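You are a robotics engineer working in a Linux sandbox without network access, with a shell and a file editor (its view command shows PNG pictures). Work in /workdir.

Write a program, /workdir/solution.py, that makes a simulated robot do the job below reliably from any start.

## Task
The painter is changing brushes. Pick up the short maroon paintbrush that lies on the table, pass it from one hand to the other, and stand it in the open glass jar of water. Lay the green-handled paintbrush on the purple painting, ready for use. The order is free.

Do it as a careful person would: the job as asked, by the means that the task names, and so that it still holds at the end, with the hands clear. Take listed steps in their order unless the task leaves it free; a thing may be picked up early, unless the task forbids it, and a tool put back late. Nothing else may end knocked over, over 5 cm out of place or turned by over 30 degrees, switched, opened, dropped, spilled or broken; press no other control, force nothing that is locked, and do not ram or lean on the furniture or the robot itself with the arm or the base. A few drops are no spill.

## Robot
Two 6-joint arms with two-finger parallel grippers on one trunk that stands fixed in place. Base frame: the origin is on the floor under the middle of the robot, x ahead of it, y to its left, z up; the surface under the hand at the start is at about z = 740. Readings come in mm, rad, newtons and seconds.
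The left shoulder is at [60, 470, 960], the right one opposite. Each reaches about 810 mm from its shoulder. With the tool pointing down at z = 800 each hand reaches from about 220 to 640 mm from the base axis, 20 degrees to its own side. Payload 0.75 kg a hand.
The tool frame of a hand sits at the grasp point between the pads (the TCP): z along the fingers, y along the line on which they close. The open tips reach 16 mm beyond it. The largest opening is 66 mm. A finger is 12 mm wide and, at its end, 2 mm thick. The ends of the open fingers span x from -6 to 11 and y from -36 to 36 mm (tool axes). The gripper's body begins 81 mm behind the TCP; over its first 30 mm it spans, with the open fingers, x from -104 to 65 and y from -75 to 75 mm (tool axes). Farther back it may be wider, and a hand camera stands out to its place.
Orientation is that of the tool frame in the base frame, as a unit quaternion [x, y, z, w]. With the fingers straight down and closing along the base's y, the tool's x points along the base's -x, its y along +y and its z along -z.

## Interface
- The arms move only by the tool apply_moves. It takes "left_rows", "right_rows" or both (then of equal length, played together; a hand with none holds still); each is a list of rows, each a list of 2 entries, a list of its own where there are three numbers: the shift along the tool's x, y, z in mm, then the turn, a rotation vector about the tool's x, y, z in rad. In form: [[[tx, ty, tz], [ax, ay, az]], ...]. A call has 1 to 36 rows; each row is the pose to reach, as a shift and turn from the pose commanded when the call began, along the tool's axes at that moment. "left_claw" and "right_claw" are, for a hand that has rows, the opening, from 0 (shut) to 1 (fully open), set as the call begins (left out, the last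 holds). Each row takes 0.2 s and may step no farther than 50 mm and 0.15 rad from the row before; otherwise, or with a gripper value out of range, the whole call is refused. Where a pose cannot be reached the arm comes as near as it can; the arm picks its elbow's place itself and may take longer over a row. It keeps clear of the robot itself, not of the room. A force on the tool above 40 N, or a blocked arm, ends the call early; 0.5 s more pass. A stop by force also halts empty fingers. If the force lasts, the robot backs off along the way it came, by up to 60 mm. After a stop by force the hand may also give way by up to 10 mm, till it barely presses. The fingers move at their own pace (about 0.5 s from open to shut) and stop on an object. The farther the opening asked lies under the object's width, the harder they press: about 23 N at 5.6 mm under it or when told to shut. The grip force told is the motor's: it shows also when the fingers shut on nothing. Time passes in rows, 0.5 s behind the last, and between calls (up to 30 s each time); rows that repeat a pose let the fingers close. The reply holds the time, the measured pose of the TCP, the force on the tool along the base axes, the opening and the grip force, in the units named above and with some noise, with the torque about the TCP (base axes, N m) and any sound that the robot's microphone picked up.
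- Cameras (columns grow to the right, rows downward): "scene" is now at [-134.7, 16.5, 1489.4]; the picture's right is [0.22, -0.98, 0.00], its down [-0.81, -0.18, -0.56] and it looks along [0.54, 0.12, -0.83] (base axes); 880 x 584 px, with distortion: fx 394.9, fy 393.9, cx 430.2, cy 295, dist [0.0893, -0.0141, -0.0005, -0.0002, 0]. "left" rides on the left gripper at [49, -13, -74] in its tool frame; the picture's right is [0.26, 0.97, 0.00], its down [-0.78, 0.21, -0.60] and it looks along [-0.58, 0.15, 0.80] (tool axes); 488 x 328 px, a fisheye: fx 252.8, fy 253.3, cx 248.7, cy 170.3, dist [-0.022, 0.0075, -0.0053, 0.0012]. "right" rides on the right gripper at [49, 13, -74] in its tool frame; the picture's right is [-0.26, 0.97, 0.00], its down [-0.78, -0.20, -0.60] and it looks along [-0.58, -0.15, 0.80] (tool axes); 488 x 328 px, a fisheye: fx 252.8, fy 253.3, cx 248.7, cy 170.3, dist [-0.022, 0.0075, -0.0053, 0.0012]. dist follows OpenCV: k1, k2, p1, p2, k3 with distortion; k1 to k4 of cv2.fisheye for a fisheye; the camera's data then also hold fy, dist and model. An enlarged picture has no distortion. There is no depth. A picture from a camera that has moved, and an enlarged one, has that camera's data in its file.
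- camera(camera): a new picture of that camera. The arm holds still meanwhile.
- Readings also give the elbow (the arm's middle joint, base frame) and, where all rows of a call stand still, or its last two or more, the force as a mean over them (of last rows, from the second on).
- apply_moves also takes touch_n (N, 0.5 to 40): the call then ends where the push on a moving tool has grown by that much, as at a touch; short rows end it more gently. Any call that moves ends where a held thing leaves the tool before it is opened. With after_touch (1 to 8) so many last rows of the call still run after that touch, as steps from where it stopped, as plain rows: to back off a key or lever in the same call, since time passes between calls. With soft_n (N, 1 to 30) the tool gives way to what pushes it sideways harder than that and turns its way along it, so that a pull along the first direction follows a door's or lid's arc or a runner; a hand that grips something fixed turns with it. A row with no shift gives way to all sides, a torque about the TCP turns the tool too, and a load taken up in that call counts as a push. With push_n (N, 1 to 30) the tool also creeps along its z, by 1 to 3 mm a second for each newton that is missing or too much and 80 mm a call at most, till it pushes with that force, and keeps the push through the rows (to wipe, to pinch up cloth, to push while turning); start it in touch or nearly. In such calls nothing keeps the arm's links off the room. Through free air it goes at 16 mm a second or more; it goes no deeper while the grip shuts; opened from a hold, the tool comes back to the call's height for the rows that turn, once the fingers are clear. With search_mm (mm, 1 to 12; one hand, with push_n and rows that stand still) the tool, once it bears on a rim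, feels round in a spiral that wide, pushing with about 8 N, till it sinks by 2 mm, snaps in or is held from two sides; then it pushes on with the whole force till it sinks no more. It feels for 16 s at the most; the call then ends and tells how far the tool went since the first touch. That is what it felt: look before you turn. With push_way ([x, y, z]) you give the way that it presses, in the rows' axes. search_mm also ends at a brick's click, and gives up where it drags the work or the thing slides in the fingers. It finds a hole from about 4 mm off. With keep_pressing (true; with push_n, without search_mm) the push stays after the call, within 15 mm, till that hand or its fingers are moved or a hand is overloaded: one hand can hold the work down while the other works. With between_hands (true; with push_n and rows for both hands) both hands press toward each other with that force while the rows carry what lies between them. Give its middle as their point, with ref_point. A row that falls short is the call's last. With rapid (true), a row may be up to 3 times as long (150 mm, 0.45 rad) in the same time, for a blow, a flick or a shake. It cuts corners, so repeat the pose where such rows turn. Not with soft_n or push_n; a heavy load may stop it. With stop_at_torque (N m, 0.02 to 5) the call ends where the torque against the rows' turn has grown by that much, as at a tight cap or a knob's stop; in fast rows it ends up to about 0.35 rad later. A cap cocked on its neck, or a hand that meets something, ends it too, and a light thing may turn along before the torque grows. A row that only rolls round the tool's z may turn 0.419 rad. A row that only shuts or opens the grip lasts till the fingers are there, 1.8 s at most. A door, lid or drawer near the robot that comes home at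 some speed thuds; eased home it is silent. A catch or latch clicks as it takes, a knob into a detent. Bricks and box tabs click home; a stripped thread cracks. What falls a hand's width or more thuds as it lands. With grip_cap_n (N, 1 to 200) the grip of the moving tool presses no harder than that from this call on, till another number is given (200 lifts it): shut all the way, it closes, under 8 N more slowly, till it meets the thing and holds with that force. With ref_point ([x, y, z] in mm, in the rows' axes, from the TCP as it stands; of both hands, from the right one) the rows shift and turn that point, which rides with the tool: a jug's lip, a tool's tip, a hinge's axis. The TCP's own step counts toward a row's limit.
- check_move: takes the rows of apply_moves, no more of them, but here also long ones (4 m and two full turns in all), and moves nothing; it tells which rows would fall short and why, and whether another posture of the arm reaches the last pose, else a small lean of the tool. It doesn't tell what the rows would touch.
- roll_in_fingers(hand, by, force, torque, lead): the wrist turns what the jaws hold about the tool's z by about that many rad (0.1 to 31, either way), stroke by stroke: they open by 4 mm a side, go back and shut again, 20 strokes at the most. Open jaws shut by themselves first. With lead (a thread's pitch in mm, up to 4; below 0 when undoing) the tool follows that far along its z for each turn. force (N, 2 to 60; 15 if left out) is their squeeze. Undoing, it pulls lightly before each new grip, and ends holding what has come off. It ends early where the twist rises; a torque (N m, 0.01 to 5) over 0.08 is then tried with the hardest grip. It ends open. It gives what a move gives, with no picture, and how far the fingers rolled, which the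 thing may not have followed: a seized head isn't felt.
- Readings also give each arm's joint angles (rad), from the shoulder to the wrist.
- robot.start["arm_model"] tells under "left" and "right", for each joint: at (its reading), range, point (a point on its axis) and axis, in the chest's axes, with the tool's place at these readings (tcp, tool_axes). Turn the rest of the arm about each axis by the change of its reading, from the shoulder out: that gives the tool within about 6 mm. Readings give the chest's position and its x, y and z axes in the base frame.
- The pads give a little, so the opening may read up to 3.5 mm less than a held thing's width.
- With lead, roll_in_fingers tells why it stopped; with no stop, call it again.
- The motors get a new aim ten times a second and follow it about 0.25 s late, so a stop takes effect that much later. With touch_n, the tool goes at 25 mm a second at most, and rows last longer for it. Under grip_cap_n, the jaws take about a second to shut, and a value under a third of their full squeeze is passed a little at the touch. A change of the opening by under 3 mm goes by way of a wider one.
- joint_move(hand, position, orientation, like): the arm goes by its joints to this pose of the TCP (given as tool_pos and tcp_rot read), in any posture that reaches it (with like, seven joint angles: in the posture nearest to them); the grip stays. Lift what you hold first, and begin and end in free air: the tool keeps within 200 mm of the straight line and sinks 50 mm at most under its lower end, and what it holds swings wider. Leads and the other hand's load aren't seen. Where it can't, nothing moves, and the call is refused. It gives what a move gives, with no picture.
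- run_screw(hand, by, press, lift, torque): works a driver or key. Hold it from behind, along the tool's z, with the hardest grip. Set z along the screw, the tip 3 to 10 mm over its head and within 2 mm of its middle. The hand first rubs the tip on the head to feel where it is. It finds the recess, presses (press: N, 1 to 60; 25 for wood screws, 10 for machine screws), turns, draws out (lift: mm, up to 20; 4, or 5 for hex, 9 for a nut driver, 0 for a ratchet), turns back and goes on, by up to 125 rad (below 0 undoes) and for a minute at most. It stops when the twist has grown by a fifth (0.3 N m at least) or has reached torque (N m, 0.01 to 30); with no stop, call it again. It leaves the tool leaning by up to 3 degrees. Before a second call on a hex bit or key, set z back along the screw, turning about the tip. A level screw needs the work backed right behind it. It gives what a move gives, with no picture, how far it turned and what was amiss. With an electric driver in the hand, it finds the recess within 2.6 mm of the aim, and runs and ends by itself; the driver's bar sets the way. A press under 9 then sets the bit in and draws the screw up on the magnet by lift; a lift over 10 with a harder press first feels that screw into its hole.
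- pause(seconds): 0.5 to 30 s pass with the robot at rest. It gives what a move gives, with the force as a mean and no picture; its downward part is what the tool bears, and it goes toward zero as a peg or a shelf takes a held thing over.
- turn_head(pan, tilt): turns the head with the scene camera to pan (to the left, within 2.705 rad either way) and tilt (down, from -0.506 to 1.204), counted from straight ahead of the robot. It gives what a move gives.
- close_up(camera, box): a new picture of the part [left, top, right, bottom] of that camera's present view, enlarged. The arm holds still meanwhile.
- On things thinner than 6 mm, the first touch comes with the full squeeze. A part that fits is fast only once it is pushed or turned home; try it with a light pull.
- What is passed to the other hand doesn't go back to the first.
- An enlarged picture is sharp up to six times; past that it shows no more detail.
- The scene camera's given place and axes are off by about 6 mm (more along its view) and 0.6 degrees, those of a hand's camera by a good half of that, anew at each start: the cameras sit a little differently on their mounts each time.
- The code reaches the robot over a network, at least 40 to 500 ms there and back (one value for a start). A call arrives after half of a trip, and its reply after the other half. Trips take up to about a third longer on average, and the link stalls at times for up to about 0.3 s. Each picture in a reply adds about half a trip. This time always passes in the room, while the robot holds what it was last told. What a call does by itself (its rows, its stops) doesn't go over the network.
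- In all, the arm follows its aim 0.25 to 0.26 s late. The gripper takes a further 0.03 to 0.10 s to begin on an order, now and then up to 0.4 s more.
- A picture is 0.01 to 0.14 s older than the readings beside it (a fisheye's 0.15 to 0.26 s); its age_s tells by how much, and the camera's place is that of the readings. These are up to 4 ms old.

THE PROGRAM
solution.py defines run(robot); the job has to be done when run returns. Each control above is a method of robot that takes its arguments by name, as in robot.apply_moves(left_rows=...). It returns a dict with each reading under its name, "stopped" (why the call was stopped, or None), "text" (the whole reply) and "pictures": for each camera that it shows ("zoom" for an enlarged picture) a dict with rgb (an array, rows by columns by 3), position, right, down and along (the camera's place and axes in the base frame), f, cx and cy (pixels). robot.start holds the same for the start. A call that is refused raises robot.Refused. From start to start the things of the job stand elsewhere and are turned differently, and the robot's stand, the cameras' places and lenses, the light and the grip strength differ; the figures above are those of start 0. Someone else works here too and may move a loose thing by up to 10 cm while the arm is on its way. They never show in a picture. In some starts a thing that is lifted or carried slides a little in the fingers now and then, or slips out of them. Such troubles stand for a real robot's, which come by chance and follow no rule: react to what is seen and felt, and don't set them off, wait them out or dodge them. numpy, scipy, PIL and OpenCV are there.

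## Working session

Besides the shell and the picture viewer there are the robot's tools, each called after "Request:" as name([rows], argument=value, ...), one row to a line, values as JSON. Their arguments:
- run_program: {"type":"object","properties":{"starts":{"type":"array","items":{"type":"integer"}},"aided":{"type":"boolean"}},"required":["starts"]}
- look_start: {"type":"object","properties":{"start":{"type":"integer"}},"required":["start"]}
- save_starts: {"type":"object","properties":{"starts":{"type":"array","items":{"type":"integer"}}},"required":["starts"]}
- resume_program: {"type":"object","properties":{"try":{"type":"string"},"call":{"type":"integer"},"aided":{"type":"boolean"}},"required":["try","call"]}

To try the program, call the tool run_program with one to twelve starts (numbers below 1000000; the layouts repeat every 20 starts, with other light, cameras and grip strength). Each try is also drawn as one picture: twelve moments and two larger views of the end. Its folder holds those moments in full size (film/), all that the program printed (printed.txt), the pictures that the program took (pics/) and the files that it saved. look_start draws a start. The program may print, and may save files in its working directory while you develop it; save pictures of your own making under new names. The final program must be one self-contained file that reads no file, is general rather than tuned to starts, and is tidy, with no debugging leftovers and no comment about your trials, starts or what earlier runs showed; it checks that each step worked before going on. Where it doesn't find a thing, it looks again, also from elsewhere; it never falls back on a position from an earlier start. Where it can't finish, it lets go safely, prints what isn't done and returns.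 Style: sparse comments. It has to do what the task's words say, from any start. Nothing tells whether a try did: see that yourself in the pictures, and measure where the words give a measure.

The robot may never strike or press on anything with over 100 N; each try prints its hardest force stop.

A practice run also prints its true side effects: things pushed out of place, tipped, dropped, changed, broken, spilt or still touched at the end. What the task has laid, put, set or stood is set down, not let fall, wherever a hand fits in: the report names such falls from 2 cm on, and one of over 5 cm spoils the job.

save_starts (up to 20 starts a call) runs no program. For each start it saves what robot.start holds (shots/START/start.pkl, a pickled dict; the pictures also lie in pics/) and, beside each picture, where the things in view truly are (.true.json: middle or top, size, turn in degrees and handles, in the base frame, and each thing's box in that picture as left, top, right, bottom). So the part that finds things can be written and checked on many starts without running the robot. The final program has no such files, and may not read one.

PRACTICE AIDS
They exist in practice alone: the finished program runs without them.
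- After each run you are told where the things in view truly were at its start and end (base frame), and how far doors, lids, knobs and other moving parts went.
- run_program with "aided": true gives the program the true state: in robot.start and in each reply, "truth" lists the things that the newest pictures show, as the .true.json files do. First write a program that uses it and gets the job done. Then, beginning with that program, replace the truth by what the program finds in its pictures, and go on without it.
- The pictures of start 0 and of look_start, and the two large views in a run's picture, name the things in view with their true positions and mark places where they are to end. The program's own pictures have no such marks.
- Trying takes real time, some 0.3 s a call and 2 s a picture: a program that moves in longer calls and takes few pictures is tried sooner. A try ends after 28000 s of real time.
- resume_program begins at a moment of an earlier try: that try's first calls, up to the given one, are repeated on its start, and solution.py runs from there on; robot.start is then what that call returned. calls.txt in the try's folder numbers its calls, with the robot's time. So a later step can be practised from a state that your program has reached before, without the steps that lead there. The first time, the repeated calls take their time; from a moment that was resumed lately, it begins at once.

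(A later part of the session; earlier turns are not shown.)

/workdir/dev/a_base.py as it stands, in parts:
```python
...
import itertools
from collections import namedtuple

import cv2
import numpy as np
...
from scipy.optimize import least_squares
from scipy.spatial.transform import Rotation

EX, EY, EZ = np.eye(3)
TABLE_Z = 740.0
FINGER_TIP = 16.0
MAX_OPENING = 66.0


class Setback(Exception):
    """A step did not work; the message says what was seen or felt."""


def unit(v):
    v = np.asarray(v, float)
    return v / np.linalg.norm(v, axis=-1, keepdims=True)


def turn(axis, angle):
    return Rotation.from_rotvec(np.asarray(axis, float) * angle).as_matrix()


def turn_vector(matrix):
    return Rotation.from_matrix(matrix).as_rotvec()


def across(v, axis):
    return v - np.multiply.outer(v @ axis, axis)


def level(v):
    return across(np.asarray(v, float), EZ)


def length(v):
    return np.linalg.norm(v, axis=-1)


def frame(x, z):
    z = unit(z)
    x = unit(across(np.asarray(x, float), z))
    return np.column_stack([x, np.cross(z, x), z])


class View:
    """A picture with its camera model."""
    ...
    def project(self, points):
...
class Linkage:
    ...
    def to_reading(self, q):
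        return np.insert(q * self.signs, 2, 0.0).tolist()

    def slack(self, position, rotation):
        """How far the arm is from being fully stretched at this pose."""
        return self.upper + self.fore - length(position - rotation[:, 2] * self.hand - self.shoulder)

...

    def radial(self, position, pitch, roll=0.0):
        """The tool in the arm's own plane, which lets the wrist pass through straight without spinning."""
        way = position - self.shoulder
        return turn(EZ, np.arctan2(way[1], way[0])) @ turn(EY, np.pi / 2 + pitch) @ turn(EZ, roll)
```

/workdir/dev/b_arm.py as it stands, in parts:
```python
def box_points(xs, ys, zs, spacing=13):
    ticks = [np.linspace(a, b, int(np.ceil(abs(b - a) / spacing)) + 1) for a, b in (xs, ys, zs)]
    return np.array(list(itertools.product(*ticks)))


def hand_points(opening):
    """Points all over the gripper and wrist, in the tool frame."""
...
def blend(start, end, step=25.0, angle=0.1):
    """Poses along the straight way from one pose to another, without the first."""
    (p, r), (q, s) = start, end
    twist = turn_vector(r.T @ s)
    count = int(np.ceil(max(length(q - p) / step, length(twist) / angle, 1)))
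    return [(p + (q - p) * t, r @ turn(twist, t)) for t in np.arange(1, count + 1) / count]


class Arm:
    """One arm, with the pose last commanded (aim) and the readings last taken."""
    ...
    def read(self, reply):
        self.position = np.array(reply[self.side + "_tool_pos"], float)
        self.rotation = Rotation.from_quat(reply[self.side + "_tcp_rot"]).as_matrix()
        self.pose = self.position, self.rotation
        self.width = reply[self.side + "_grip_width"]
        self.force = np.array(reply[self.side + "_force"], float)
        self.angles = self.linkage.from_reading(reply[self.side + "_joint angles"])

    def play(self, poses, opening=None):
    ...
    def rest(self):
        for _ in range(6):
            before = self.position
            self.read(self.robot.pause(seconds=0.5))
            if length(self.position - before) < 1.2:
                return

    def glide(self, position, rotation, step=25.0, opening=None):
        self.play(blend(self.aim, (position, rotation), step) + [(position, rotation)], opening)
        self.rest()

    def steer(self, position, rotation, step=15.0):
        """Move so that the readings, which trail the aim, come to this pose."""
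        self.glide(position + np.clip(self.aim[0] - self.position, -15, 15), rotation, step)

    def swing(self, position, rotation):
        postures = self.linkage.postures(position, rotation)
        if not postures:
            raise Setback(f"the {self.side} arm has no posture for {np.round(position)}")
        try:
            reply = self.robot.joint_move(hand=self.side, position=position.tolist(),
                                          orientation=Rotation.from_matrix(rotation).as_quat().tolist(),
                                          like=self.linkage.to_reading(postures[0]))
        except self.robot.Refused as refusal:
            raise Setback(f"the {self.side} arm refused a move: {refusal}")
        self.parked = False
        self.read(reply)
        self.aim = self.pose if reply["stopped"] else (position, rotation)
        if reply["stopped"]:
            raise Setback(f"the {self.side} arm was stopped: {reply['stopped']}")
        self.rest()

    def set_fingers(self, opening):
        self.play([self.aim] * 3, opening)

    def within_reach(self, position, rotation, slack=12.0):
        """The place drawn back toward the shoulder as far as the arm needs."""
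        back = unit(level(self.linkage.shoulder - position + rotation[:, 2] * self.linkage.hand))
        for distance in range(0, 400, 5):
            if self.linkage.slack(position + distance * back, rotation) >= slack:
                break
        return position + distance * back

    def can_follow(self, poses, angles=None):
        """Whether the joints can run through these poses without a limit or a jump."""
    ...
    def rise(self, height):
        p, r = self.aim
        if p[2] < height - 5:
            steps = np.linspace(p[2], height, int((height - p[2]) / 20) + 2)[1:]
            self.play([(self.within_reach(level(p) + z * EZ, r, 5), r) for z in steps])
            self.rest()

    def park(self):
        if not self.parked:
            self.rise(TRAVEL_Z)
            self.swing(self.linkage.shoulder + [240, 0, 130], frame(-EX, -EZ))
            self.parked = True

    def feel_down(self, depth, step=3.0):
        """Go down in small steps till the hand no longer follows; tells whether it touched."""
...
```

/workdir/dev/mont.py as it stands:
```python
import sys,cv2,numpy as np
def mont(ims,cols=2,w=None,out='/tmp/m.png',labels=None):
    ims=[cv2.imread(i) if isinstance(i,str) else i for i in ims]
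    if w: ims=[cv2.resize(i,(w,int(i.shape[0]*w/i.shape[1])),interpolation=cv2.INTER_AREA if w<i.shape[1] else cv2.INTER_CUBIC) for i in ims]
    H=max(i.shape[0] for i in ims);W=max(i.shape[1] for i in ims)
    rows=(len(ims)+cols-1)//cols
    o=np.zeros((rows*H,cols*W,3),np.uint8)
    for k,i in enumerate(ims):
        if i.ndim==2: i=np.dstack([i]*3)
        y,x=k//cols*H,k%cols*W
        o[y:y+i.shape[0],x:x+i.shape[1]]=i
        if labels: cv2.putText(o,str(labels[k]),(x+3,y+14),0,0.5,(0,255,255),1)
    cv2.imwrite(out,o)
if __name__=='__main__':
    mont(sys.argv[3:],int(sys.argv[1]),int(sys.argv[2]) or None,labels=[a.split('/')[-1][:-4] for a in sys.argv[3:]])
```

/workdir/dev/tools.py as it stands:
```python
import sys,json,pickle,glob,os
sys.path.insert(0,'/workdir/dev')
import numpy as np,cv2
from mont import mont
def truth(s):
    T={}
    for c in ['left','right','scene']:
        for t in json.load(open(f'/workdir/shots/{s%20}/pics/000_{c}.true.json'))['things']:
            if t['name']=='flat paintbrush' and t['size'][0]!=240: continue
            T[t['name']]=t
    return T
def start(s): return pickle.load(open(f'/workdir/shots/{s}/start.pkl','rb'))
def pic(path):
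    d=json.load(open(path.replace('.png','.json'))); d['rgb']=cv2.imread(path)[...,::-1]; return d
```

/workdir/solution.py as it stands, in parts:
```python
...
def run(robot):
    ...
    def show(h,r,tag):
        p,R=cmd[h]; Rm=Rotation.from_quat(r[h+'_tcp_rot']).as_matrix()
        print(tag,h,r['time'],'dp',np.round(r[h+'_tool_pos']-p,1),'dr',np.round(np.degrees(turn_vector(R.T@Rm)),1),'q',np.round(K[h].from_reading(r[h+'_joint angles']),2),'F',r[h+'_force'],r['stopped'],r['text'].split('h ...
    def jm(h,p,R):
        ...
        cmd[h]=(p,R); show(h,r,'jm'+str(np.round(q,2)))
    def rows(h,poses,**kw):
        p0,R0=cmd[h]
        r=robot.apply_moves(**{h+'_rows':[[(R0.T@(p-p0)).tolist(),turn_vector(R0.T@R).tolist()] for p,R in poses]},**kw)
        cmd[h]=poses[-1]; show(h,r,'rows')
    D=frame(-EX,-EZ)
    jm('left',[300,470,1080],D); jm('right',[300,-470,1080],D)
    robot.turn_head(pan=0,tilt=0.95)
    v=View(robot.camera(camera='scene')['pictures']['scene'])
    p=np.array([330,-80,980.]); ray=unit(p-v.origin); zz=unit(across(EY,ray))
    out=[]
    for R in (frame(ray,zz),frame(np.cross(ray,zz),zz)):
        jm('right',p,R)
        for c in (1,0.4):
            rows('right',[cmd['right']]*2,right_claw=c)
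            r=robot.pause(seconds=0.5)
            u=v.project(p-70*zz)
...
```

View /tmp/m.png

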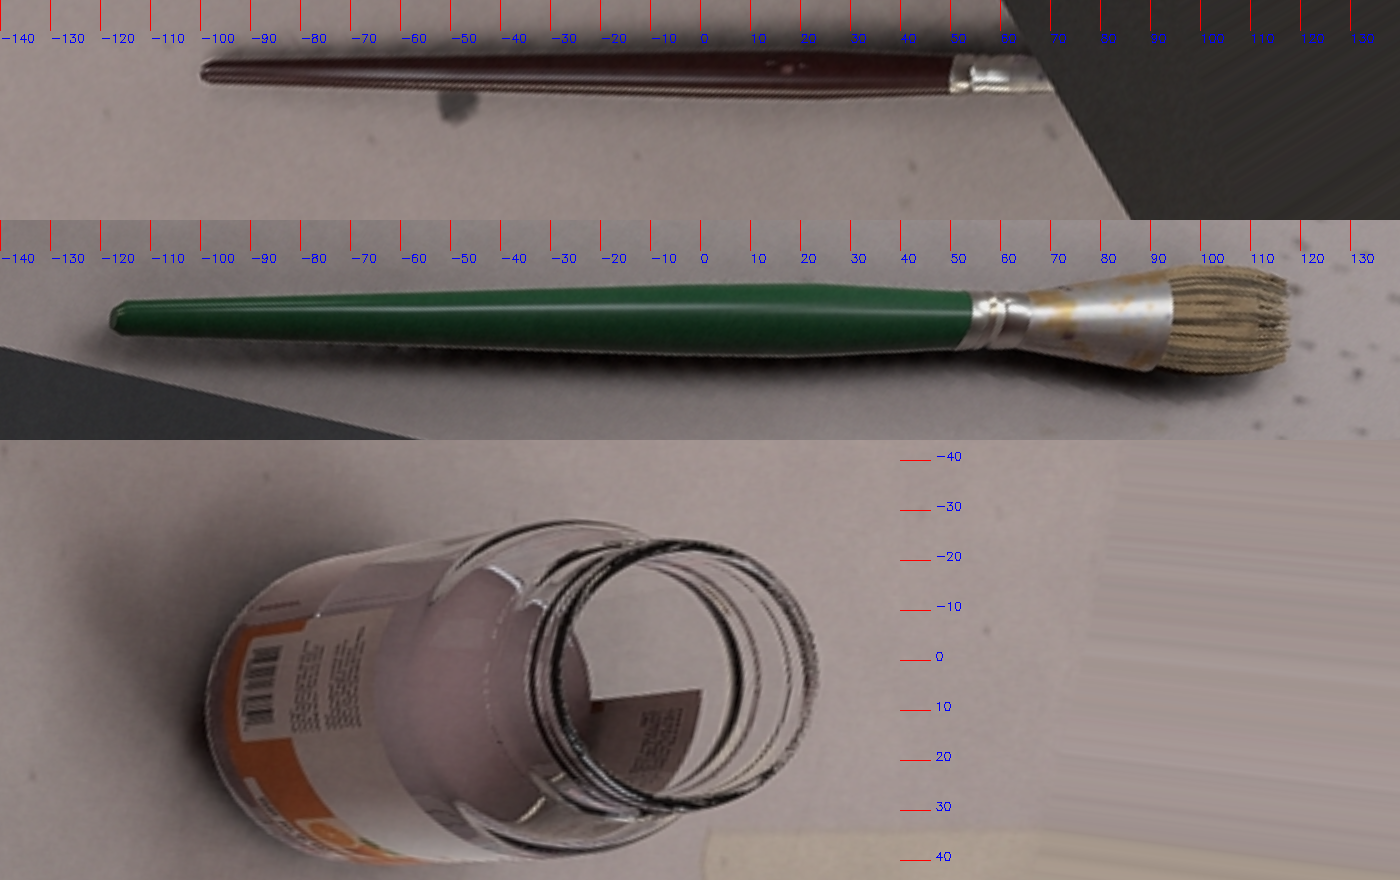

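```bash
cd /workdir; python3 - <<'E'
s=open('dev/a_base.py').read()
s=s.replace('''MAX_OPENING = 66.0
''','''MAX_OPENING = 66.0
TRAVEL_Z = 1010.0
PLATE_X, PLATE_Z = 180.0, 833.0

JAR_RADIUS, RIM_RADIUS = 36.0, 26.3
RIM_Z, JAR_FLOOR_Z = TABLE_Z + 102, TABLE_Z + 4
PAINTING_SIZE = np.array([349.0, 283.0])
PAINTING_Z = TABLE_Z + 4

# Places along a brush count from the butt of its handle.
Kind = namedtuple("Kind", "name length handle thickness belly")
MAROON = Kind("maroon brush", 200.0, 152.0, 9.0, 122.0)
GREEN = Kind("green brush", 240.0, 175.0, 14.0, 135.0)
TAKE_AT, TAKE_SLANT = 45.0, 0.42

Brush = namedtuple("Brush", "butt way")
Painting = namedtuple("Painting", "centre axes")
''').replace("from scipy.spatial.transform","from scipy.spatial import cKDTree\nfrom scipy.spatial.transform")
open('dev/a_base.py','w').write(s)
E
cat > dev/d_plan.py <<'E'


def point_on(brush, distance):
    return brush.butt + distance * brush.way


def into_hand(brush, pose):
    return Brush(pose[1].T @ (brush.butt - pose[0]), pose[1].T @ brush.way)


def from_hand(held, pose):
    return Brush(pose[0] + pose[1] @ held.butt, pose[1] @ held.way)


def grip_rotation(way, lean, slant, sense=1):
    """A tool that closes across a level brush: leaning round it, and slanting toward its bristles."""
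    down = turn(way, lean) @ unit(across(-EZ, way))
    return frame(sense * way, down * np.cos(slant) + way * np.sin(slant))


def jar_clearance(points, jar, top=RIM_Z):
    if jar is None:
        return np.inf
    return np.maximum(length(level(points - jar)) - JAR_RADIUS, points[:, 2] - top).min()


def plate_clearance(points):
    plate = np.maximum(points[:, 0] - PLATE_X, points[:, 2] - PLATE_Z)
    turret = np.hypot(points[:, 0] - 60, np.abs(points[:, 1]) - 470) - 85
    return min(plate.min(), turret.min())


def plan_grasps(arm, kind, brush, jar):
    """Poses for lifting a lying brush, the best first, each with its cost."""
    shape = hand_points(PICK_OPENING)
    options = []
    for sense, lean, slant, shift in itertools.product((1, -1), np.radians([0, 8, -8, 16, -16, 24, -24, 32, -32]),
                                                       np.radians([0, 10, -10, 20, -20, 30, -30, 40, -40]), (0, 14)):
        rotation = grip_rotation(brush.way, lean, slant, sense)
        position = point_on(brush, kind.belly + shift) - (FINGER_TIP - kind.thickness / 2) * rotation[:, 2]
        if arm.linkage.slack(position + 40 * EZ, rotation) < 10:
            continue
        postures = arm.linkage.postures(position, rotation, 0.15)
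        if not postures or abs(postures[0][3]) > 1.6:
            continue
        points = shape @ rotation.T + position
        room = min(jar_clearance(points, jar) - 12, plate_clearance(points))
        if room > 6 and points[shape[:, 2] < -70, 2].min() > TABLE_Z + 22:
            cost = (3 * abs(lean) + 1.5 * abs(slant) + shift / 50 + 0.05 * max(28 - room, 0)
                    + 0.03 * max(25 - arm.linkage.slack(position, rotation), 0)
                    + 0.08 * abs(postures[0][5]) + 2 * max(0.35 - abs(postures[0][4]), 0))
            options.append((cost, position, rotation))
    return sorted(options, key=lambda option: option[0])


def painting_margin(brush, painting):
    ends = np.array([brush.butt, point_on(brush, GREEN.length)]) - painting.centre
    return (PAINTING_SIZE / 2 - np.abs(ends @ painting.axes.T)).min()


def plan_laying(arm, held, painting, jar):
    """The pose that puts the held green brush well inside the painting."""
    shape = hand_points(30)
    now = from_hand(held, arm.aim)
    middle = point_on(held, GREEN.length / 2)
    options = []
    for spin, lean in itertools.product(np.radians(range(-165, 166, 15)), np.radians([0, 12, -12, 24, -24])):
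        rotation = turn(EZ, spin) @ turn(now.way, lean) @ arm.aim[1]
        tipped = abs(np.arcsin(rotation[2, 1]))
        for offset in itertools.product(range(-120, 121, 30), range(-90, 91, 30)):
            centre = level(painting.centre + offset @ painting.axes) + (PAINTING_Z + GREEN.thickness / 2) * EZ
            position = centre - rotation @ middle
            if tipped > 0.6 or arm.linkage.slack(position + 40 * EZ, rotation) < 12:
                continue
            margin = painting_margin(from_hand(held, (position, rotation)), painting)
            if margin > 15:
                cost = length(offset) / 80 + 0.05 * max(50 - margin, 0) + 0.2 * abs(spin) + abs(lean) + 1.5 * tipped
                options.append((cost, position, rotation))
    for _, position, rotation in sorted(options, key=lambda option: option[0])[:400]:
        path = blend(arm.aim, (position + CARRY_HEIGHT * EZ, rotation))
        if arm.can_follow(path, arm.angles) and all(
                jar_clearance(np.vstack([shape, held.butt, point_on(held, GREEN.length)]) @ r.T + p, jar) > 10
                for p, r in path):
            return position, rotation
    raise Setback(f"the {arm.side} arm has no way to the painting")


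def taking_pose(brush, rotation):
    return point_on(brush, TAKE_AT) - 3 * rotation[:, 2], rotation


def plan_handover(giver, taker, held, jar):
    """The giver's pose and the taker's rotation, with the brush level and both wrists well bent."""
    shape = hand_points(50)
    hold = frame(EZ, held.way)
    side = taker.outward
    options = []
    for x, y, z, heading, lean, spread in itertools.product(
            (420, 480, 540), (-120, -60, 0, 60, 120), (890, 920), np.radians([0, 15, -15, 30, -30, 45, -45]),
            np.radians([15, 30, 45]), np.radians([90, 105, 125])):
        way = turn(EZ, side * heading) @ EX
        brush = Brush(np.array([x, side * y, z]) - MAROON.belly * way, way)
        rotation = frame(turn(way, side * (spread - lean)) @ -EZ, way) @ hold.T
        giving = brush.butt - rotation @ held.butt, rotation
        taking = taking_pose(brush, grip_rotation(way, -side * lean, TAKE_SLANT))
        if min(giver.linkage.slack(*giving), taker.linkage.slack(*taking)) < 25:
            continue
        behind = taking[0] + (z - TABLE_Z) * turn(way, -side * lean) @ -EZ
        nearness = min(length(level(p - jar)) for p in (behind, brush.butt, point_on(brush, 100), point_on(brush, 200)))
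        cost = (abs(x - 480) / 300 + abs(y) / 400 + (z - 890) / 100 + abs(heading) / 2 + abs(lean - 0.5) / 2
                + abs(spread - 1.75) / 2 + max(130 - nearness, 0) / 60)
        options.append((cost, giving, taking))
    for _, giving, taking in sorted(options, key=lambda option: option[0]):
        bodies = []
        for arm, (p, r) in ((giver, giving), (taker, taking)):
            postures = [arm.linkage.postures(p - back * r[:, 2], r, 0.2) for back in (0, 90)]
            if all(postures) and min(abs(q[0][4]) for q in postures) > 0.35 and abs(postures[0][0][3]) < 2.2:
                if np.abs(postures[0][0] - postures[1][0]).max() < 0.9:
                    bodies.append(shape @ r.T + p)
        if len(bodies) == 2 and jar_clearance(np.vstack(bodies), jar) > 30:
            if cKDTree(bodies[0]).query(bodies[1])[0].min() > 30:
                return giving, taking[1]
    raise Setback("the arms have no common place for the hand-over")


def standing_pose(arm, held, tip, lean=0.0):
    """The pose that holds the brush bristles down with its tip at a place, leaning toward the arm by lean."""
    roll = -np.arctan2(held.way[1], held.way[0])
    pitch = np.arcsin(held.way[2]) - lean
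    position = tip
    for _ in range(3):
        rotation = arm.linkage.radial(position, pitch, roll)
        position = tip - rotation @ point_on(held, MAROON.length)
    return position, arm.linkage.radial(position, pitch, roll)


def dipping_pose(arm, held, jar, height, lean):
    """The pose with the brush's line through the middle of the jar's mouth and its tip at a height."""
    outward = unit(level(jar - arm.linkage.shoulder))
    return standing_pose(arm, held, level(jar) + height * EZ + (RIM_Z - height) * np.tan(lean) * outward, lean)


def plan_lean(arm, held, jar):
    """The least lean of the brush with which the arm reaches into the jar, or None."""
    for slack, lean in itertools.product((20, 6), np.radians([0, 5, 10, 14])):
        if all(arm.linkage.slack(*dipping_pose(arm, held, jar, z, lean)) > slack for z in (RIM_Z + 25, JAR_FLOOR_Z)):
            return lean
    return None
E
cat > dev/aided_job.py <<'E'

PICK_OPENING=44.0; CARRY_HEIGHT=35.0
import pickle
class Tap:
    def __init__(s,r): s.r=r; s.start=r.start; s.Refused=r.Refused; s.T={}; s.note(r.start); s.log=[]
    def note(s,rep):
        for t in rep.get('truth') or []:
            if t['name']=='flat paintbrush' and t['size'][0]!=240: continue
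            s.T[t['name']]=t
    def __getattr__(s,n):
        def f(**k):
            rep=getattr(s.r,n)(**k); s.note(rep)
            if 'head pan' in rep['text']:
                x=rep['text'].split('head pan')[1].split('\n')[1:]
                if x: print('   TEXT',n,x)
            return rep
        return f
class Job:
    def __init__(s,robot):
        s.robot=robot; s.left=Arm(robot,'left'); s.right=Arm(robot,'right'); s.n=0
    def brush(s,kind):
        t=s.robot.T['short maroon paintbrush' if kind is MAROON else 'flat paintbrush']
        d=turn(EZ,np.radians(t['yaw']))@EX
        return Brush(np.array(t['centre'])-kind.length/2*d,d)
    def jar(s): return level(s.robot.T['brush jar']['top'])+RIM_Z*EZ
    def shot(s,tag,cam,points=None,guess=None,margin=12):
        if points is None:
            p=s.robot.camera(camera=cam)['pictures'][cam]
            if cam=='scene': s.wide=View(p)
        else:
            if cam=='scene':
                u=s.wide.project(points); box=[*np.maximum(u.min(0)-margin,0),*np.minimum(u.max(0)+margin,s.wide.size)]
            else: box=points
            p=s.robot.close_up(camera=cam,box=[int(b) for b in box])['pictures']['zoom']
        s.robot.log.append(dict(tag=tag,cam=cam,pic=dict(p,rgb=cv2.imencode('.png',p['rgb'])[1]),T=dict(s.robot.T),guess=guess and tuple(guess),left=(*s.left.pose,s.left.width),right=(*s.right.pose,s.right.width)))
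    def rep(s,tag,arm,held,kind):
        t=s.robot.T['short maroon paintbrush' if kind is MAROON else 'flat paintbrush']
        b=from_hand(held,arm.pose)
        print(f"{tag}: w {arm.width} true-est {np.round(t['centre']-point_on(b,kind.length/2))} yaw {t['yaw']} est {np.degrees(np.arctan2(b.way[1],b.way[0])):.0f} tilt {t['tilt']} z {t['foot_top_z']} estel {np.degrees(np.arcsin(b.way[2])):.0f} lag {np.round(arm.position-arm.aim[0])} q {np.round(arm.angles[3:],1)} F {arm.force}")
    def pick(s,arm,kind):
        for _ in range(3):
            b=s.brush(kind)
            c,p,R=plan_grasps(arm,kind,b,s.jar())[0]
            print('grasp',kind.name,round(c,2),np.round(p),np.round(R[:,2],2))
            look=arm.within_reach(p+100*EZ+25*level(R[:,0]),R)
            arm.swing(arm.within_reach(level(look)+TRAVEL_Z*EZ,R),R)
            arm.glide(look,R,opening=66)
            s.shot('look_'+kind.name[0],arm.side,guess=b)
            if length(s.brush(kind).butt-b.butt)>5:
                print('MOVED',s.brush(kind)); arm.rise(TRAVEL_Z); continue
            arm.steer(p+20*EZ,R); 
            s.shot('low_'+kind.name[0],arm.side,guess=b)
            if length(s.brush(kind).butt-b.butt)>5:
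                print('MOVED late',s.brush(kind)); arm.rise(TRAVEL_Z); continue
            break
        arm.set_fingers(PICK_OPENING)
        print('touch',arm.feel_down(45),np.round(arm.position-p,1),arm.force)
        narrow=kind.thickness+8
        drop=(PICK_OPENING-narrow)/2*(abs(R[2,1])+0.08)
        arm.play([(arm.aim[0]-drop*t*EZ,R) for t in (.3,.7,1,1)],narrow)
        print('narrow',np.round(arm.position-p,1),arm.force)
        arm.set_fingers(0)
        held=into_hand(b,(p,R))
        s.rep('closed',arm,held,kind)
        arm.glide(arm.within_reach(arm.aim[0]+45*EZ,R,5),R,10)
        s.rep('lifted',arm,held,kind)
        s.shot('held_'+kind.name[0],arm.side,guess=from_hand(held,arm.pose))
        return held
    def run(s):
        L,Rr=s.left,s.right
        L.park();Rr.park()
        s.robot.turn_head(pan=0,tilt=0.92)
        s.shot('wide','scene')
        for y in (-300,300): s.shot('tile','scene',box_points((200,760),(y-330,y+330),(740,840),999),margin=0)
        b=s.brush(MAROON); s.shot('zoom_m','scene',np.array([b.butt,point_on(b,200)]),b,20)
        held=s.pick(Rr,MAROON)
        (p,R),RT=plan_handover(Rr,L,held,s.jar())
        print('handover',np.round(p),np.round(R[:,2],2),np.round(RT[:,2],2))
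        Rr.rise(TRAVEL_Z)
        Rr.swing(Rr.within_reach(level(p)+990*EZ,R),R); s.rep('swung',Rr,held,MAROON)
        Rr.glide(p,R); s.rep('offered',Rr,held,MAROON)
        b=from_hand(held,Rr.pose); b0=b
        t=s.robot.T['short maroon paintbrush']; b=Brush(np.array(t['centre'])-100*b.way,b.way)
        q,_=taking_pose(b,RT)
        L.swing(L.within_reach(q-110*RT[:,2]+30*EZ,RT),RT)
        for y in (18,-18):
            L.glide(q-55*RT[:,2]+y*RT[:,1],RT,opening=66); s.shot('take_far','left',guess=b0)
        s.shot('take_scene','scene',np.array([b.butt,point_on(b,200)]),b0,30)
        L.steer(q-25*RT[:,2],RT);L.steer(q,RT); s.shot('take_near','left',guess=b0)
        L.set_fingers(0); s.rep('both',Rr,held,MAROON)
        held=into_hand(b,(q,RT))
        Rr.set_fingers(40); Rr.glide(p-80*R[:,2],R); L.rest(); s.rep('taken',L,held,MAROON)
        s.shot('held_l','left',guess=from_hand(held,L.pose))
        Rr.park()
        jar=s.jar(); lean=plan_lean(L,held,jar); print('lean',lean)
        L.rise(1060)
        p,R=dipping_pose(L,held,jar,RIM_Z+70,lean)
        L.swing(L.within_reach(p,R),R); s.rep('over',L,held,MAROON)
        jar=s.jar()
        L.glide(*dipping_pose(L,held,jar,RIM_Z+30,lean))
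        az=unit(level(jar-Rr.linkage.shoulder)); az=unit(az+EY)
        Ro=frame(-az,az*np.cos(1.15)-EZ*np.sin(1.15)); po=jar+30*EZ-Ro@[-50,0,200]
        Rr.set_fingers(66)
        Rr.swing(Rr.within_reach(po-80*az,Ro),Ro); Rr.glide(Rr.within_reach(po,Ro),Ro)
        for h in (RIM_Z+25,RIM_Z-25,JAR_FLOOR_Z+18):
            L.rest(); b=from_hand(held,L.pose); t=s.robot.T['short maroon paintbrush']
            held=into_hand(Brush(np.array(t['centre'])-100*b.way,b.way),L.pose)
            if length(s.jar()-jar)>3: print('JAR MOVED',s.jar()-jar)
            jar=s.jar()
            L.steer(*dipping_pose(L,held,jar,h,lean),8); s.rep('dip',L,held,MAROON)
            b=from_hand(held,L.pose)
            s.shot('dip_scene','scene',np.array([b.butt,level(jar)+740*EZ]),b,30)
            s.shot('dip_hand','right',[130,0,370,240],b)
        print(L.feel_down(36)); s.rep('bottom',L,held,MAROON)
        L.set_fingers(20);L.set_fingers(66); s.rep('released',L,held,MAROON)
        p,R=L.aim; L.glide(p-40*R[:,2]+60*EZ,R,10); L.park(); Rr.park()
        s.shot('end_m','scene',np.array([jar+100*EZ,level(jar)+740*EZ]),None,45)
        held=s.pick(L,GREEN)
        t=s.robot.T['painted canvas panel']; A=turn(EZ,np.radians(t['yaw']+90)); P=Painting(np.array(t['centre']),A.T[:2])
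        p,R=plan_laying(L,held,P,s.jar()); print('lay',np.round(p),np.round(R[:,2],2))
        L.glide(p+CARRY_HEIGHT*EZ,R,15); s.rep('carried',L,held,GREEN)
        s.shot('lay_wide','scene')
        L.steer(p+18*EZ,R); print(L.feel_down(40)); s.rep('down',L,held,GREEN)
        L.set_fingers(30); L.glide(L.within_reach(p+70*EZ,R),R,10); s.rep('left',L,held,GREEN)
        L.park(); s.shot('end','scene')
        for n in('short maroon paintbrush','flat paintbrush','glass jar'): print(s.robot.T.get(n))
def run(robot):
    robot=Tap(robot)
    try: Job(robot).run()
    except Setback as e: print('SETBACK',e)
    finally: pickle.dump(robot.log,open('log.pkl','wb'))
E
cat dev/a_base.py dev/b_arm.py dev/d_plan.py dev/aided_job.py > solution.py
cat > /tmp/g.py <<'E'
import sys,time; sys.path.insert(0,'dev'); sys.path.insert(0,'.')
from tools import *
from solution import *
class Rb: pass
for s in range(20):
    r=Rb(); r.start=start(s); r.T=truth(s); J=Job(r); t0=time.time()
    b=J.brush(MAROON); c,p,R=plan_grasps(J.right,MAROON,b,J.jar())[0]; held=into_hand(b,(p,R))
    o=f"{s} M {c:.2f} {np.round(R[:,2],2)} way {np.round(held.way,1)}"
    try:
        (p,R),RT=plan_handover(J.right,J.left,held,J.jar()); o+=f" H {np.round(p)} {np.round(R[:,2],1)} {np.round(RT[:,2],1)}"
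        b=from_hand(held,(p,R)); held=into_hand(b,taking_pose(b,RT)); o+=f" lean {plan_lean(J.left,held,J.jar())}"
    except Setback as e: o+=str(e)
    b=J.brush(GREEN); c,p,R=plan_grasps(J.left,GREEN,b,J.jar())[0]; held=into_hand(b,(p,R)); o+=f" G {c:.2f} {np.round(R[:,2],2)}"
    J.left.aim=(p+45*EZ,R); J.left.angles=J.left.linkage.postures(*J.left.aim)[0]
    t=r.T['painted canvas panel']; A=turn(EZ,np.radians(t['yaw']+90)); P=Painting(np.array(t['centre']),A.T[:2])
    try:
        p,R=plan_laying(J.left,held,P,J.jar()); o+=f" lay {np.round(p-P.centre)} {np.round(R[:,2],2)} m {painting_margin(from_hand(held,(p,R)),P):.0f}"
    except Setback as e: o+=str(e)
    print(o,round(time.time()-t0,1))
E
python3 /tmp/g.py
```

```text
0 M 0.29 [-0.15 -0.09 -0.98] way [ 1.  -0.   0.2] H [ 481. -130.  896.] [-0.1  0.9 -0.5] [ 0.6 -0.5 -0.6] lean 0.0 G 1.04 [-0.27  0.06 -0.96] lay [ 4. 14. 18.] [-0.07  0.02 -1.  ] m 58 0.5
1 M 0.26 [ 0.  0. -1.] way [ 1. -0.  0.] H [477.  49. 893.] [ 0.3  0.9 -0.3] [ 0.3 -0.3 -0.9] lean 0.0 G 0.01 [ 0.  0. -1.] lay [ 11. -10.  18.] [ 0.  0. -1.] m 51 0.7
2 M 0.02 [ 0.  0. -1.] way [1. 0. 0.] H [477. 109. 893.] [ 0.3  0.9 -0.3] [ 0.3 -0.3 -0.9] lean 0.0 G 0.06 [ 0.  0. -1.] lay [ 5. 14. 18.] [ 0.  0. -1.] m 62 0.6
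3 M 0.11 [ 0.  0. -1.] way [ 1. -0.  0.] H [540. -11. 893.] [ 0.   1.  -0.3] [ 0.4 -0.5 -0.8] lean 0.0 G 1.39 [-0.41 -0.01 -0.91] lay [  0. -15.  18.] [ 0.  0. -1.] m 55 0.5
4 M 0.35 [ 0.13 -0.11 -0.98] way [-1.  -0.   0.2] H [ 478. -131.  893.] [ 0.2  1.  -0.3] [ 0.4 -0.5 -0.8] lean 0.0 G 0.73 [-0.14  0.01 -0.99] lay [ -0. -15.  18.] [-0.14  0.01 -0.99] m 55 0.5
5 M 0.02 [ 0.  0. -1.] way [ 1. -0.  0.] H [417. 109. 893.] [ 0.3  0.9 -0.3] [ 0.3 -0.3 -0.9] lean 0.0 G 0.02 [ 0.  0. -1.] lay [ 11. -10.  18.] [ 0.  0. -1.] m 55 0.5Traceback (most recent call last):
  File "/tmp/g.py", line 7, in <module>
    b=J.brush(MAROON); c,p,R=plan_grasps(J.right,MAROON,b,J.jar())[0]; held=into_hand(b,(p,R))
                                                          ~~~~~^^
  File "/workdir/solution.py", line 468, in jar
    def jar(s): return level(s.robot.T['brush jar']['top'])+RIM_Z*EZ
                             ~~~~~~~~~^^^^^^^^^^^^^
KeyError: 'brush jar'
```

```bash
cd /workdir; python3 -c "
import sys; sys.path.insert(0,'dev')
from tools import *
print([ (k,v) for k,v in truth(6).items() if 'jar' in k])"
python3 - <<'E'
s=open('/workdir/dev/aided_job.py').read()
s=s.replace("            s.T[t['name']]=t\n","            s.T[t['name']]=t\n            if t['name']=='glass jar': s.T['brush jar']={'top':t['centre']}\n")
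s=s.replace("def jar(s): return level(s.robot.T['brush jar']['top'])+RIM_Z*EZ","def jar(s): return level(s.robot.T['brush jar']['top'] if 'brush jar' in s.robot.T else s.robot.T['glass jar']['centre'])+RIM_Z*EZ")
open('/workdir/dev/aided_job.py','w').write(s)
E
cat dev/a_base.py dev/b_arm.py dev/d_plan.py dev/aided_job.py > solution.py; python3 /tmp/g.py | tail -14
```

```text
[('glass jar', {'name': 'glass jar', 'centre': [318.0, -23.0, 791.0], 'size': [72.0, 72.0, 103.0], 'yaw': 1.0, 'tilt': 0, 'foot_top_z': [740.0, 843.0], 'box': [534, 301, 579, 348]})]
6 M 0.29 [ 0.15  0.09 -0.98] way [ 1.   0.  -0.2] H [539. -11. 893.] [ 0.1  1.  -0.3] [ 0.3 -0.5 -0.8] lean 0.0 G 0.11 [ 0.  0. -1.] lay [-2. 15. 18.] [ 0.  0. -1.] m 56 0.5
7 M 0.03 [ 0.  0. -1.] way [1. 0. 0.] H [420. 108. 890.] [0. 1. 0.] [ 0.4 -0.2 -0.9] lean 0.0 G 0.31 [ 0.  0. -1.] lay [ -6. -14.  18.] [ 0.  0. -1.] m 66 0.7
8 M 0.96 [ 0.27  0.06 -0.96] way [-1. -0. -0.] H [ 480. -130.  896.] [-0.   0.9 -0.5] [ 0.4 -0.5 -0.8] lean 0.0 G 0.06 [ 0.  0. -1.] lay [-28. -15.  18.] [ 0.  0. -1.] m 56 0.5
9 M 0.03 [ 0.  0. -1.] way [1. 0. 0.] H [ 483. -130.  896.] [-0.2  0.8 -0.5] [ 0.6 -0.5 -0.6] lean 0.0 G 0.08 [ 0.  0. -1.] lay [  0. -15.  18.] [ 0.  0. -1.] m 54 0.5
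10 M 0.09 [ 0.  0. -1.] way [ 1. -0.  0.] H [477. 109. 893.] [ 0.3  0.9 -0.3] [ 0.3 -0.3 -0.9] lean 0.0 G 0.36 [ 0.  0. -1.] lay [-2. 15. 18.] [ 0.  0. -1.] m 55 0.5
11 M 1.13 [ 0.64  0.01 -0.77] way [-0.8  0.   0.6]the arms have no common place for the hand-over G 0.07 [ 0.  0. -1.] lay [ -1. -15.  18.] [ 0.  0. -1.] m 55 1.1
12 M 0.90 [ 0.48 -0.15 -0.87] way [-0.9  0.  -0.5] H [420. 109. 893.] [-0.   1.  -0.2] [ 0.1 -0.6 -0.8] lean 0.0 G 0.07 [ 0.  0. -1.] lay [ -1. -15.  18.] [ 0.  0. -1.] m 55 0.6
13 M 0.43 [ 0.  0. -1.] way [ 1. -0.  0.] H [480. -11. 893.] [ 0.   1.  -0.3] [ 0.4 -0.5 -0.8] lean 0.08726646259971647 G 0.61 [ 0.3   0.17 -0.94] lay [-75.  58.  17.] [ 0.02 -0.51 -0.86] m 49 0.5
14 M 0.03 [ 0.  0. -1.] way [ 1. -0.  0.] H [ 483. -130.  896.] [-0.2  0.8 -0.5] [ 0.6 -0.5 -0.6] lean 0.0 G 0.06 [ 0.  0. -1.] lay [  3. -15.  18.] [ 0.  0. -1.] m 56 0.5
15 M 0.04 [ 0.  0. -1.] way [1. 0. 0.] H [420. 109. 893.] [ 0.   1.  -0.3] [ 0.4 -0.2 -0.9] lean 0.0 G 0.32 [ 0.  0. -1.] lay [ -6. -14.  18.] [ 0.  0. -1.] m 63 0.7
16 M 0.06 [ 0.  0. -1.] way [-1. -0.  0.] H [477. 109. 893.] [ 0.3  0.9 -0.3] [ 0.3 -0.3 -0.9] lean 0.0 G 1.48 [-0.13 -0.05 -0.99] lay [  6. -14.  18.] [-0.13 -0.05 -0.99] m 62 0.5
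17 M 0.13 [ 0.  0. -1.] way [ 1. -0.  0.] H [472. 112. 893.] [ 0.7  0.7 -0.3] [-0.  -0.6 -0.8] lean 0.0 G 1.35 [-0.27 -0.07 -0.96] lay [-3. 15. 18.] [-0.07 -0.02 -1.  ] m 59 0.5
18 M 0.23 [ 0.  0. -1.] way [-1. -0.  0.] H [478.  52. 898.] [ 0.2  0.7 -0.7] [ 0.2 -0.7 -0.6] lean 0.0 G 0.08 [ 0.  0. -1.] lay [  3. -15.  18.] [ 0.  0. -1.] m 57 0.5
19 M 0.90 [ 0.49 -0.1  -0.87] way [-0.9  0.  -0.5] H [ 423. -131.  893.] [-0.3  0.9 -0.2] [ 0.3 -0.5 -0.8] lean 0.0 G 1.36 [-0.41 -0.03 -0.91] lay [  1. -15.  18.] [ 0.  0. -1.] m 55 0.4
```

```bash
cd /workdir; python3 - <<'E'
s=open('dev/d_plan.py').read()
s=s.replace("np.radians([15, 30, 45]), np.radians([90, 105, 125])):","np.radians([15, 30, 45, 60]), np.radians([90, 105, 125, 150])):")
s=s.replace('''                    + 0.03 * max(25 - arm.linkage.slack(position, rotation), 0)
''','''                    + 0.03 * max(25 - arm.linkage.slack(position, rotation), 0) + 3 * slant ** 2
''')
open('dev/d_plan.py','w').write(s)
E
cat dev/a_base.py dev/b_arm.py dev/d_plan.py dev/aided_job.py > solution.py; python3 /tmp/g.py | grep -E "^(11|12|19) "
```

```text
11 M 2.07 [ 0.5   0.13 -0.86] way [-0.9 -0.   0.5]the arms have no common place for the hand-over G 0.07 [ 0.  0. -1.] lay [ -1. -15.  18.] [ 0.  0. -1.] m 55 1.7
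12 M 1.29 [ 0.33 -0.11 -0.94] way [ 0.9 -0.  -0.3] H [430. 102. 893.] [ 0.2  1.  -0.2] [ 0.1 -0.6 -0.8] lean 0.0 G 0.07 [ 0.  0. -1.] lay [ -1. -15.  18.] [ 0.  0. -1.] m 55 0.7
19 M 1.18 [ 0.17 -0.03 -0.98] way [ 1.  -0.  -0.2] H [ 496. -131.  893.] [-0.2  1.  -0.3] [ 0.4 -0.5 -0.8] lean 0.0 G 1.36 [-0.41 -0.03 -0.91] lay [  1. -15.  18.] [ 0.  0. -1.] m 55 0.7
```

Request:
run_program(starts=[1], aided=true)

```text
start 1: the program ran to its end; ended at 43 s after 37 calls; force stops 0; side effects: task brush is still touched; picture: runs/004_start1/film.png
truly, at the start (base frame, mm): short maroon paintbrush middle [484.0, -141.0, 744.0], turned -128.0 degrees; brush jar top [344.0, -83.0, 744.0], turned 89.0 degrees; flat paintbrush middle [328.0, 511.0, 747.0], turned 4.0 degrees; painted canvas panel middle [460.0, 230.0, 742.0], turned 180.0 degrees; glass jar middle [344.0, -83.0, 791.0], turned 89.0 degrees; sky blue paint pot middle [490.0, 469.0, 751.0], turned 116.0 degrees; mauve paint pot middle [532.0, 468.0, 751.0], turned 5.0 degrees; black paint pot middle [491.0, 511.0, 751.0], turned 5.0 degrees; pink paint pot middle [574.0, 467.0, 751.0], turned -32.0 degrees; grey paint pot middle [533.0, 510.0, 751.0], turned -32.0 degrees; paint palette middle [596.0, 488.0, 748.0], turned 179.0 degrees; red paint pot middle [575.0, 509.0, 751.0], turned -69.0 degrees; ice blue paint pot middle [616.0, 466.0, 751.0], turned 116.0 degrees; coral paint pot middle [617.0, 508.0, 751.0], turned 5.0 degrees; violet paint pot middle [658.0, 465.0, 751.0], turned 42.0 degrees; cream paint pot middle [659.0, 507.0, 751.0], turned 5.0 degrees
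truly, at the end (base frame, mm): short maroon paintbrush middle [485.0, -141.0, 974.0], turned -127.0 degrees; brush jar top [344.0, -83.0, 744.0], turned 89.0 degrees; flat paintbrush middle [328.0, 511.0, 747.0], turned 4.0 degrees; painted canvas panel middle [460.0, 230.0, 742.0], turned 180.0 degrees; glass jar middle [344.0, -83.0, 791.0], turned 89.0 degrees; lid middle [650.0, -150.0, 747.0], turned 180.0 degrees; sky blue paint pot middle [490.0, 469.0, 751.0], turned 116.0 degrees; black paint pot middle [491.0, 511.0, 751.0], turned 5.0 degrees; flat paintbrush middle [769.0, -398.0, 864.0], turned -156.0 degrees; round paintbrush middle [775.0, -370.0, 834.0], turned 154.0 degrees; flat paintbrush middle [793.0, -357.0, 832.0], turned 101.0 degrees; mauve paint pot middle [532.0, 468.0, 751.0], turned 5.0 degrees; grey paint pot middle [533.0, 510.0, 751.0], turned -32.0 degrees; flat paintbrush middle [821.0, -348.0, 853.0], turned 44.0 degrees; flat paintbrush middle [787.0, -409.0, 827.0], turned -141.0 degrees; paint rag middle [467.0, 679.0, 749.0], its own corners [[536.0, 772.0, 743.0], [401.0, 778.0, 755.0], [401.0, 583.0, 754.0], [539.0, 584.0, 750.0]], 63% lying open
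grasp maroon brush 0.26 [ 470. -158.  756.] [ 0.  0. -1.]
touch True [-0.4 -0.4  0.5] [ 0.1 -1.  10.3]
narrow [-5.4  4.2  0.4] [-3.1 -0.2 12.2]
closed: w 7.7 true-est [-1.  0.  2.] yaw -126.0 est -128 tilt 24 z [736.0, 755.0] estel 1 lag [-5.  3. -0.] q [ 0.   1.  -0.3] F [-0.6  2.4 12.1]
lifted: w 7.5 true-est [0. 0. 2.] yaw -126.0 est -128 tilt 26 z [753.0, 775.0] estel 3 lag [-10.  -5. -27.] q [-0.   1.1 -0.3] F [ 1.8  2.1 -9.1]
handover [477.  49. 893.] [ 0.25  0.93 -0.26] [ 0.33 -0.33 -0.88]
SETBACK the right arm refused a move: it found no way there; nothing moved
```

```bash
cd /workdir; python3 - <<'E'
s=open('dev/a_base.py').read()
s=s.replace('''    def slack(self, position, rotation):''','''    def forward(self, q):
        waist = turn(EZ, q[0])
        forearm = waist @ turn(EY, q[1] + q[2])
        rotation = forearm @ turn(EZ, q[3]) @ turn(EY, q[4]) @ turn(EZ, q[5])
        elbow = self.shoulder + self.upper * (waist @ turn(EY, q[1] + self.crook))[:, 2]
        return elbow + self.fore * forearm[:, 2] + self.hand * rotation[:, 2], rotation

    def slack(self, position, rotation):''')
open('dev/a_base.py','w').write(s)
E
cat dev/a_base.py dev/b_arm.py dev/d_plan.py dev/aided_job.py > solution.py
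cat > /tmp/h.py <<'E'
import sys,time; sys.path.insert(0,'dev'); sys.path.insert(0,'.')
from tools import *
from solution import *
class Rb: pass
s=1
r=Rb(); r.start=start(s); r.T=truth(s); J=Job(r); K=J.right.linkage
b=J.brush(MAROON); c,p,R=plan_grasps(J.right,MAROON,b,J.jar())[0]; held=into_hand(b,(p,R))
q0=K.postures(level(p)+1010*EZ,R)[0]
(p,R),RT=plan_handover(J.right,J.left,held,J.jar())
for q1 in K.postures(level(p)+990*EZ,R):
    print(np.round(q0,2),np.round(q1,2))
    print([np.round(K.forward(q0+(q1-q0)*t)[0]).tolist() for t in np.linspace(0,1,7)])
E
python3 /tmp/h.py
```

```text
[ 0.65  0.59  0.86  0.    1.69 -0.26] [ 0.74  0.62  1.38 -1.37 -0.56 -0.41]
[[470.0, -158.0, 1010.0], [539.0, -151.0, 994.0], [593.0, -132.0, 1000.0], [619.0, -93.0, 1016.0], [608.0, -40.0, 1025.0], [559.0, 15.0, 1017.0], [477.0, 49.0, 990.0]]
[ 0.65  0.59  0.86  0.    1.69 -0.26] [0.74 0.62 1.38 1.78 0.56 2.74]
[[470.0, -158.0, 1010.0], [447.0, -93.0, 991.0], [427.0, -35.0, 989.0], [420.0, 10.0, 998.0], [428.0, 41.0, 1007.0], [449.0, 54.0, 1007.0], [477.0, 49.0, 990.0]]
```

```bash
cd /workdir; cat dev/a_base.py dev/b_arm.py dev/d_plan.py > solution.py; cat >> solution.py <<'E'
def run(robot):
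    A=Arm(robot,'right'); B=Arm(robot,'left'); B.park(); K=A.linkage
    q0=np.array([ 0.65,0.59,0.86,0,1.69,-0.26]); q1=np.array([0.74,0.62,1.38,-1.37,-0.56,-0.41])
    for t in (0.3,0.5,0.7,0.85,1):
        A.swing(*K.forward(q0))
        try: A.swing(*K.forward(q0+(q1-q0)*t)); print(t,'ok',np.round(A.angles,2))
        except Setback as e: print(t,e)
    A.swing(*K.forward(q0))
    poses=[K.forward(q0+(q1-q0)*t) for t in np.linspace(0,1,31)[1:]]
    p,r=A.aim
    print(robot.check_move(right_rows=[[(r.T @ (q - p)).tolist(), turn_vector(r.T @ s).tolist()] for q, s in poses])['text'])
    A.play(poses); A.rest(); print(np.round(A.angles,2),A.position-A.aim[0])
    p,r=K.forward(q0)
    try: A.swing(p,r); print('back')
    except Setback as e: print(e)
    p,r=K.forward(q1)
    try:
        print(robot.joint_move(hand='right',position=p.tolist(),orientation=Rotation.from_matrix(r).as_quat().tolist())['right_joint angles'])
    except robot.Refused as e: print(e)
E
```

```text
(no output)
```

Request:
run_program(starts=[18], aided=true)

```text
start 18: the program ran to its end; ended at 69 s after 31 calls; force stops 0; side effects: none; picture: runs/005_start18/film.png
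truly, at the start (base frame, mm): short maroon paintbrush middle [536.0, -229.0, 744.0], turned -21.0 degrees; brush jar top [512.0, -107.0, 744.0], turned -116.0 degrees; flat paintbrush middle [306.0, 373.0, 747.0], turned -79.0 degrees; painted canvas panel middle [510.0, 230.0, 742.0], turned 180.0 degrees; sky blue paint pot middle [540.0, 469.0, 751.0], turned 116.0 degrees; mauve paint pot middle [582.0, 468.0, 751.0], turned 5.0 degrees; black paint pot middle [541.0, 511.0, 751.0], turned 5.0 degrees; pink paint pot middle [624.0, 467.0, 751.0], turned -32.0 degrees; grey paint pot middle [583.0, 510.0, 751.0], turned -32.0 degrees; paint palette middle [646.0, 488.0, 748.0], turned 179.0 degrees; ice blue paint pot middle [666.0, 466.0, 751.0], turned 116.0 degrees; red paint pot middle [625.0, 509.0, 751.0], turned -69.0 degrees; coral paint pot middle [667.0, 508.0, 751.0], turned 5.0 degrees; violet paint pot middle [708.0, 465.0, 751.0], turned 42.0 degrees; cream paint pot middle [709.0, 507.0, 751.0], turned 5.0 degrees; brown paint pot middle [750.0, 464.0, 751.0], turned 5.0 degrees
truly, at the end (base frame, mm): short maroon paintbrush middle [536.0, -229.0, 744.0], turned -21.0 degrees; brush jar top [512.0, -107.0, 744.0], turned -116.0 degrees; flat paintbrush middle [306.0, 373.0, 747.0], turned -79.0 degrees; painted canvas panel middle [510.0, 230.0, 742.0], turned 180.0 degrees; glass jar middle [512.0, -107.0, 791.0], turned -116.0 degrees; lid middle [700.0, -150.0, 747.0], turned 180.0 degrees; sky blue paint pot middle [540.0, 469.0, 751.0], turned 116.0 degrees; black paint pot middle [541.0, 511.0, 751.0], turned 5.0 degrees; mauve paint pot middle [582.0, 468.0, 751.0], turned 5.0 degrees; grey paint pot middle [583.0, 510.0, 751.0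], turned -32.0 degrees
0.3 ok [ 0.68  0.6   1.02 -0.41  1.02 -0.3 ]
0.5 ok [ 0.69  0.61  1.12 -0.69  0.57 -0.34]
0.7 ok [ 0.71  0.62  1.22 -0.93  0.12 -0.4 ]
0.85 ok [ 0.73  0.62  1.3  -1.15 -0.22 -0.41]
1 ok [ 0.74  0.62  1.38 -1.37 -0.55 -0.42]
every row is in reach
[ 0.74  0.63  1.38 -1.36 -0.56 -0.42] [ 3.06640521 -1.46704781 -4.85673707]
back
[0.737, 0.628, 0.0, 1.375, 1.754, 0.562, 2.731]
```

```bash
cd /workdir; python3 - <<'E'
s=open('dev/b_arm.py').read()
a=s.index("    def swing(");b=s.index("    def set_fingers")
s=s[:a]+'''    def swing(self, position, rotation):
        """Go straight to a pose while the wrist joints turn evenly, which keeps them within their limits."""
        postures = self.linkage.postures(position, rotation)
        if not postures:
            raise Setback(f"the {self.side} arm has no posture for {np.round(position)}")
        poses = [self.aim]
        for pose in self.linkage.route(self.angles, postures[0]) + [(position, rotation)] * 2:
            poses += blend(poses[-1], pose, 45, 0.145)
        self.play(poses)
        self.rest()

'''+s[b:]
s=s.replace('''            self.swing(self.linkage.shoulder + [240, 0, 130], frame(-EX, -EZ))
            self.parked = True
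''','''            position, rotation = self.linkage.shoulder + [240, 0, 130], frame(-EX, -EZ)
            self.swing(position, rotation)
            # An absolute move, so that the aim is known exactly again.
            with suppress(self.robot.Refused):
                self.read(self.robot.joint_move(hand=self.side, position=position.tolist(),
                                                orientation=Rotation.from_matrix(rotation).as_quat().tolist(),
                                                like=self.linkage.to_reading(self.linkage.postures(position, rotation)[0])))
            self.parked = True
''')
open('dev/b_arm.py','w').write(s)
s=open('dev/a_base.py').read()
s=s.replace("from collections import namedtuple\n","from collections import namedtuple\nfrom contextlib import suppress\n")
s=s.replace('''    def radial(self''','''    def route(self, start, end):
        first, last = self.forward(start)[0], self.forward(end)[0]
        count = int(max(length(last - first) / 35, length((end - start)[3:]) / 0.12)) + 2
        poses = []
        for t in np.arange(1, count) / count:
            q, place = start + (end - start) * t, first + (last - first) * t

            def miss(change):
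                return np.r_[self.forward(q + np.pad(change, (0, 3)))[0] - place, 60 * change]

            straightest = min(self.crook + 0.25 - q[2], -1e-3)
            change = least_squares(miss, np.full(3, 0.01), bounds=([-1, -1, straightest], 1), ftol=1e-3).x
            poses.append(self.forward(q + np.pad(change, (0, 3))))
        return poses

    def radial(self''')
open('dev/a_base.py','w').write(s)
E
cat dev/a_base.py dev/b_arm.py dev/d_plan.py dev/aided_job.py > solution.py
cat >> /tmp/h.py <<'E'
    t0=time.time(); print([np.round(p).tolist() for p,r in K.route(q0,q1)[::4]],time.time()-t0)
E
python3 /tmp/h.py
```

```text
[ 0.65  0.59  0.86  0.    1.69 -0.26] [ 0.74  0.62  1.38 -1.37 -0.56 -0.41]
[[470.0, -158.0, 1010.0], [539.0, -151.0, 994.0], [593.0, -132.0, 1000.0], [619.0, -93.0, 1016.0], [608.0, -40.0, 1025.0], [559.0, 15.0, 1017.0], [477.0, 49.0, 990.0]]
[[472.0, -149.0, 1009.0], [476.0, -111.0, 1005.0], [479.0, -73.0, 1001.0], [481.0, -36.0, 998.0], [481.0, -0.0, 995.0], [479.0, 34.0, 991.0]] 0.08712005615234375
[ 0.65  0.59  0.86  0.    1.69 -0.26] [0.74 0.62 1.38 1.78 0.56 2.74]
[[470.0, -158.0, 1010.0], [447.0, -93.0, 991.0], [427.0, -35.0, 989.0], [420.0, 10.0, 998.0], [428.0, 41.0, 1007.0], [449.0, 54.0, 1007.0], [477.0, 49.0, 990.0]]
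[[471.0, -152.0, 1009.0], [472.0, -125.0, 1007.0], [473.0, -99.0, 1004.0], [474.0, -72.0, 1002.0], [475.0, -46.0, 999.0], [476.0, -20.0, 997.0], [476.0, 6.0, 994.0], [477.0, 31.0, 992.0]] 0.09354567527770996
```

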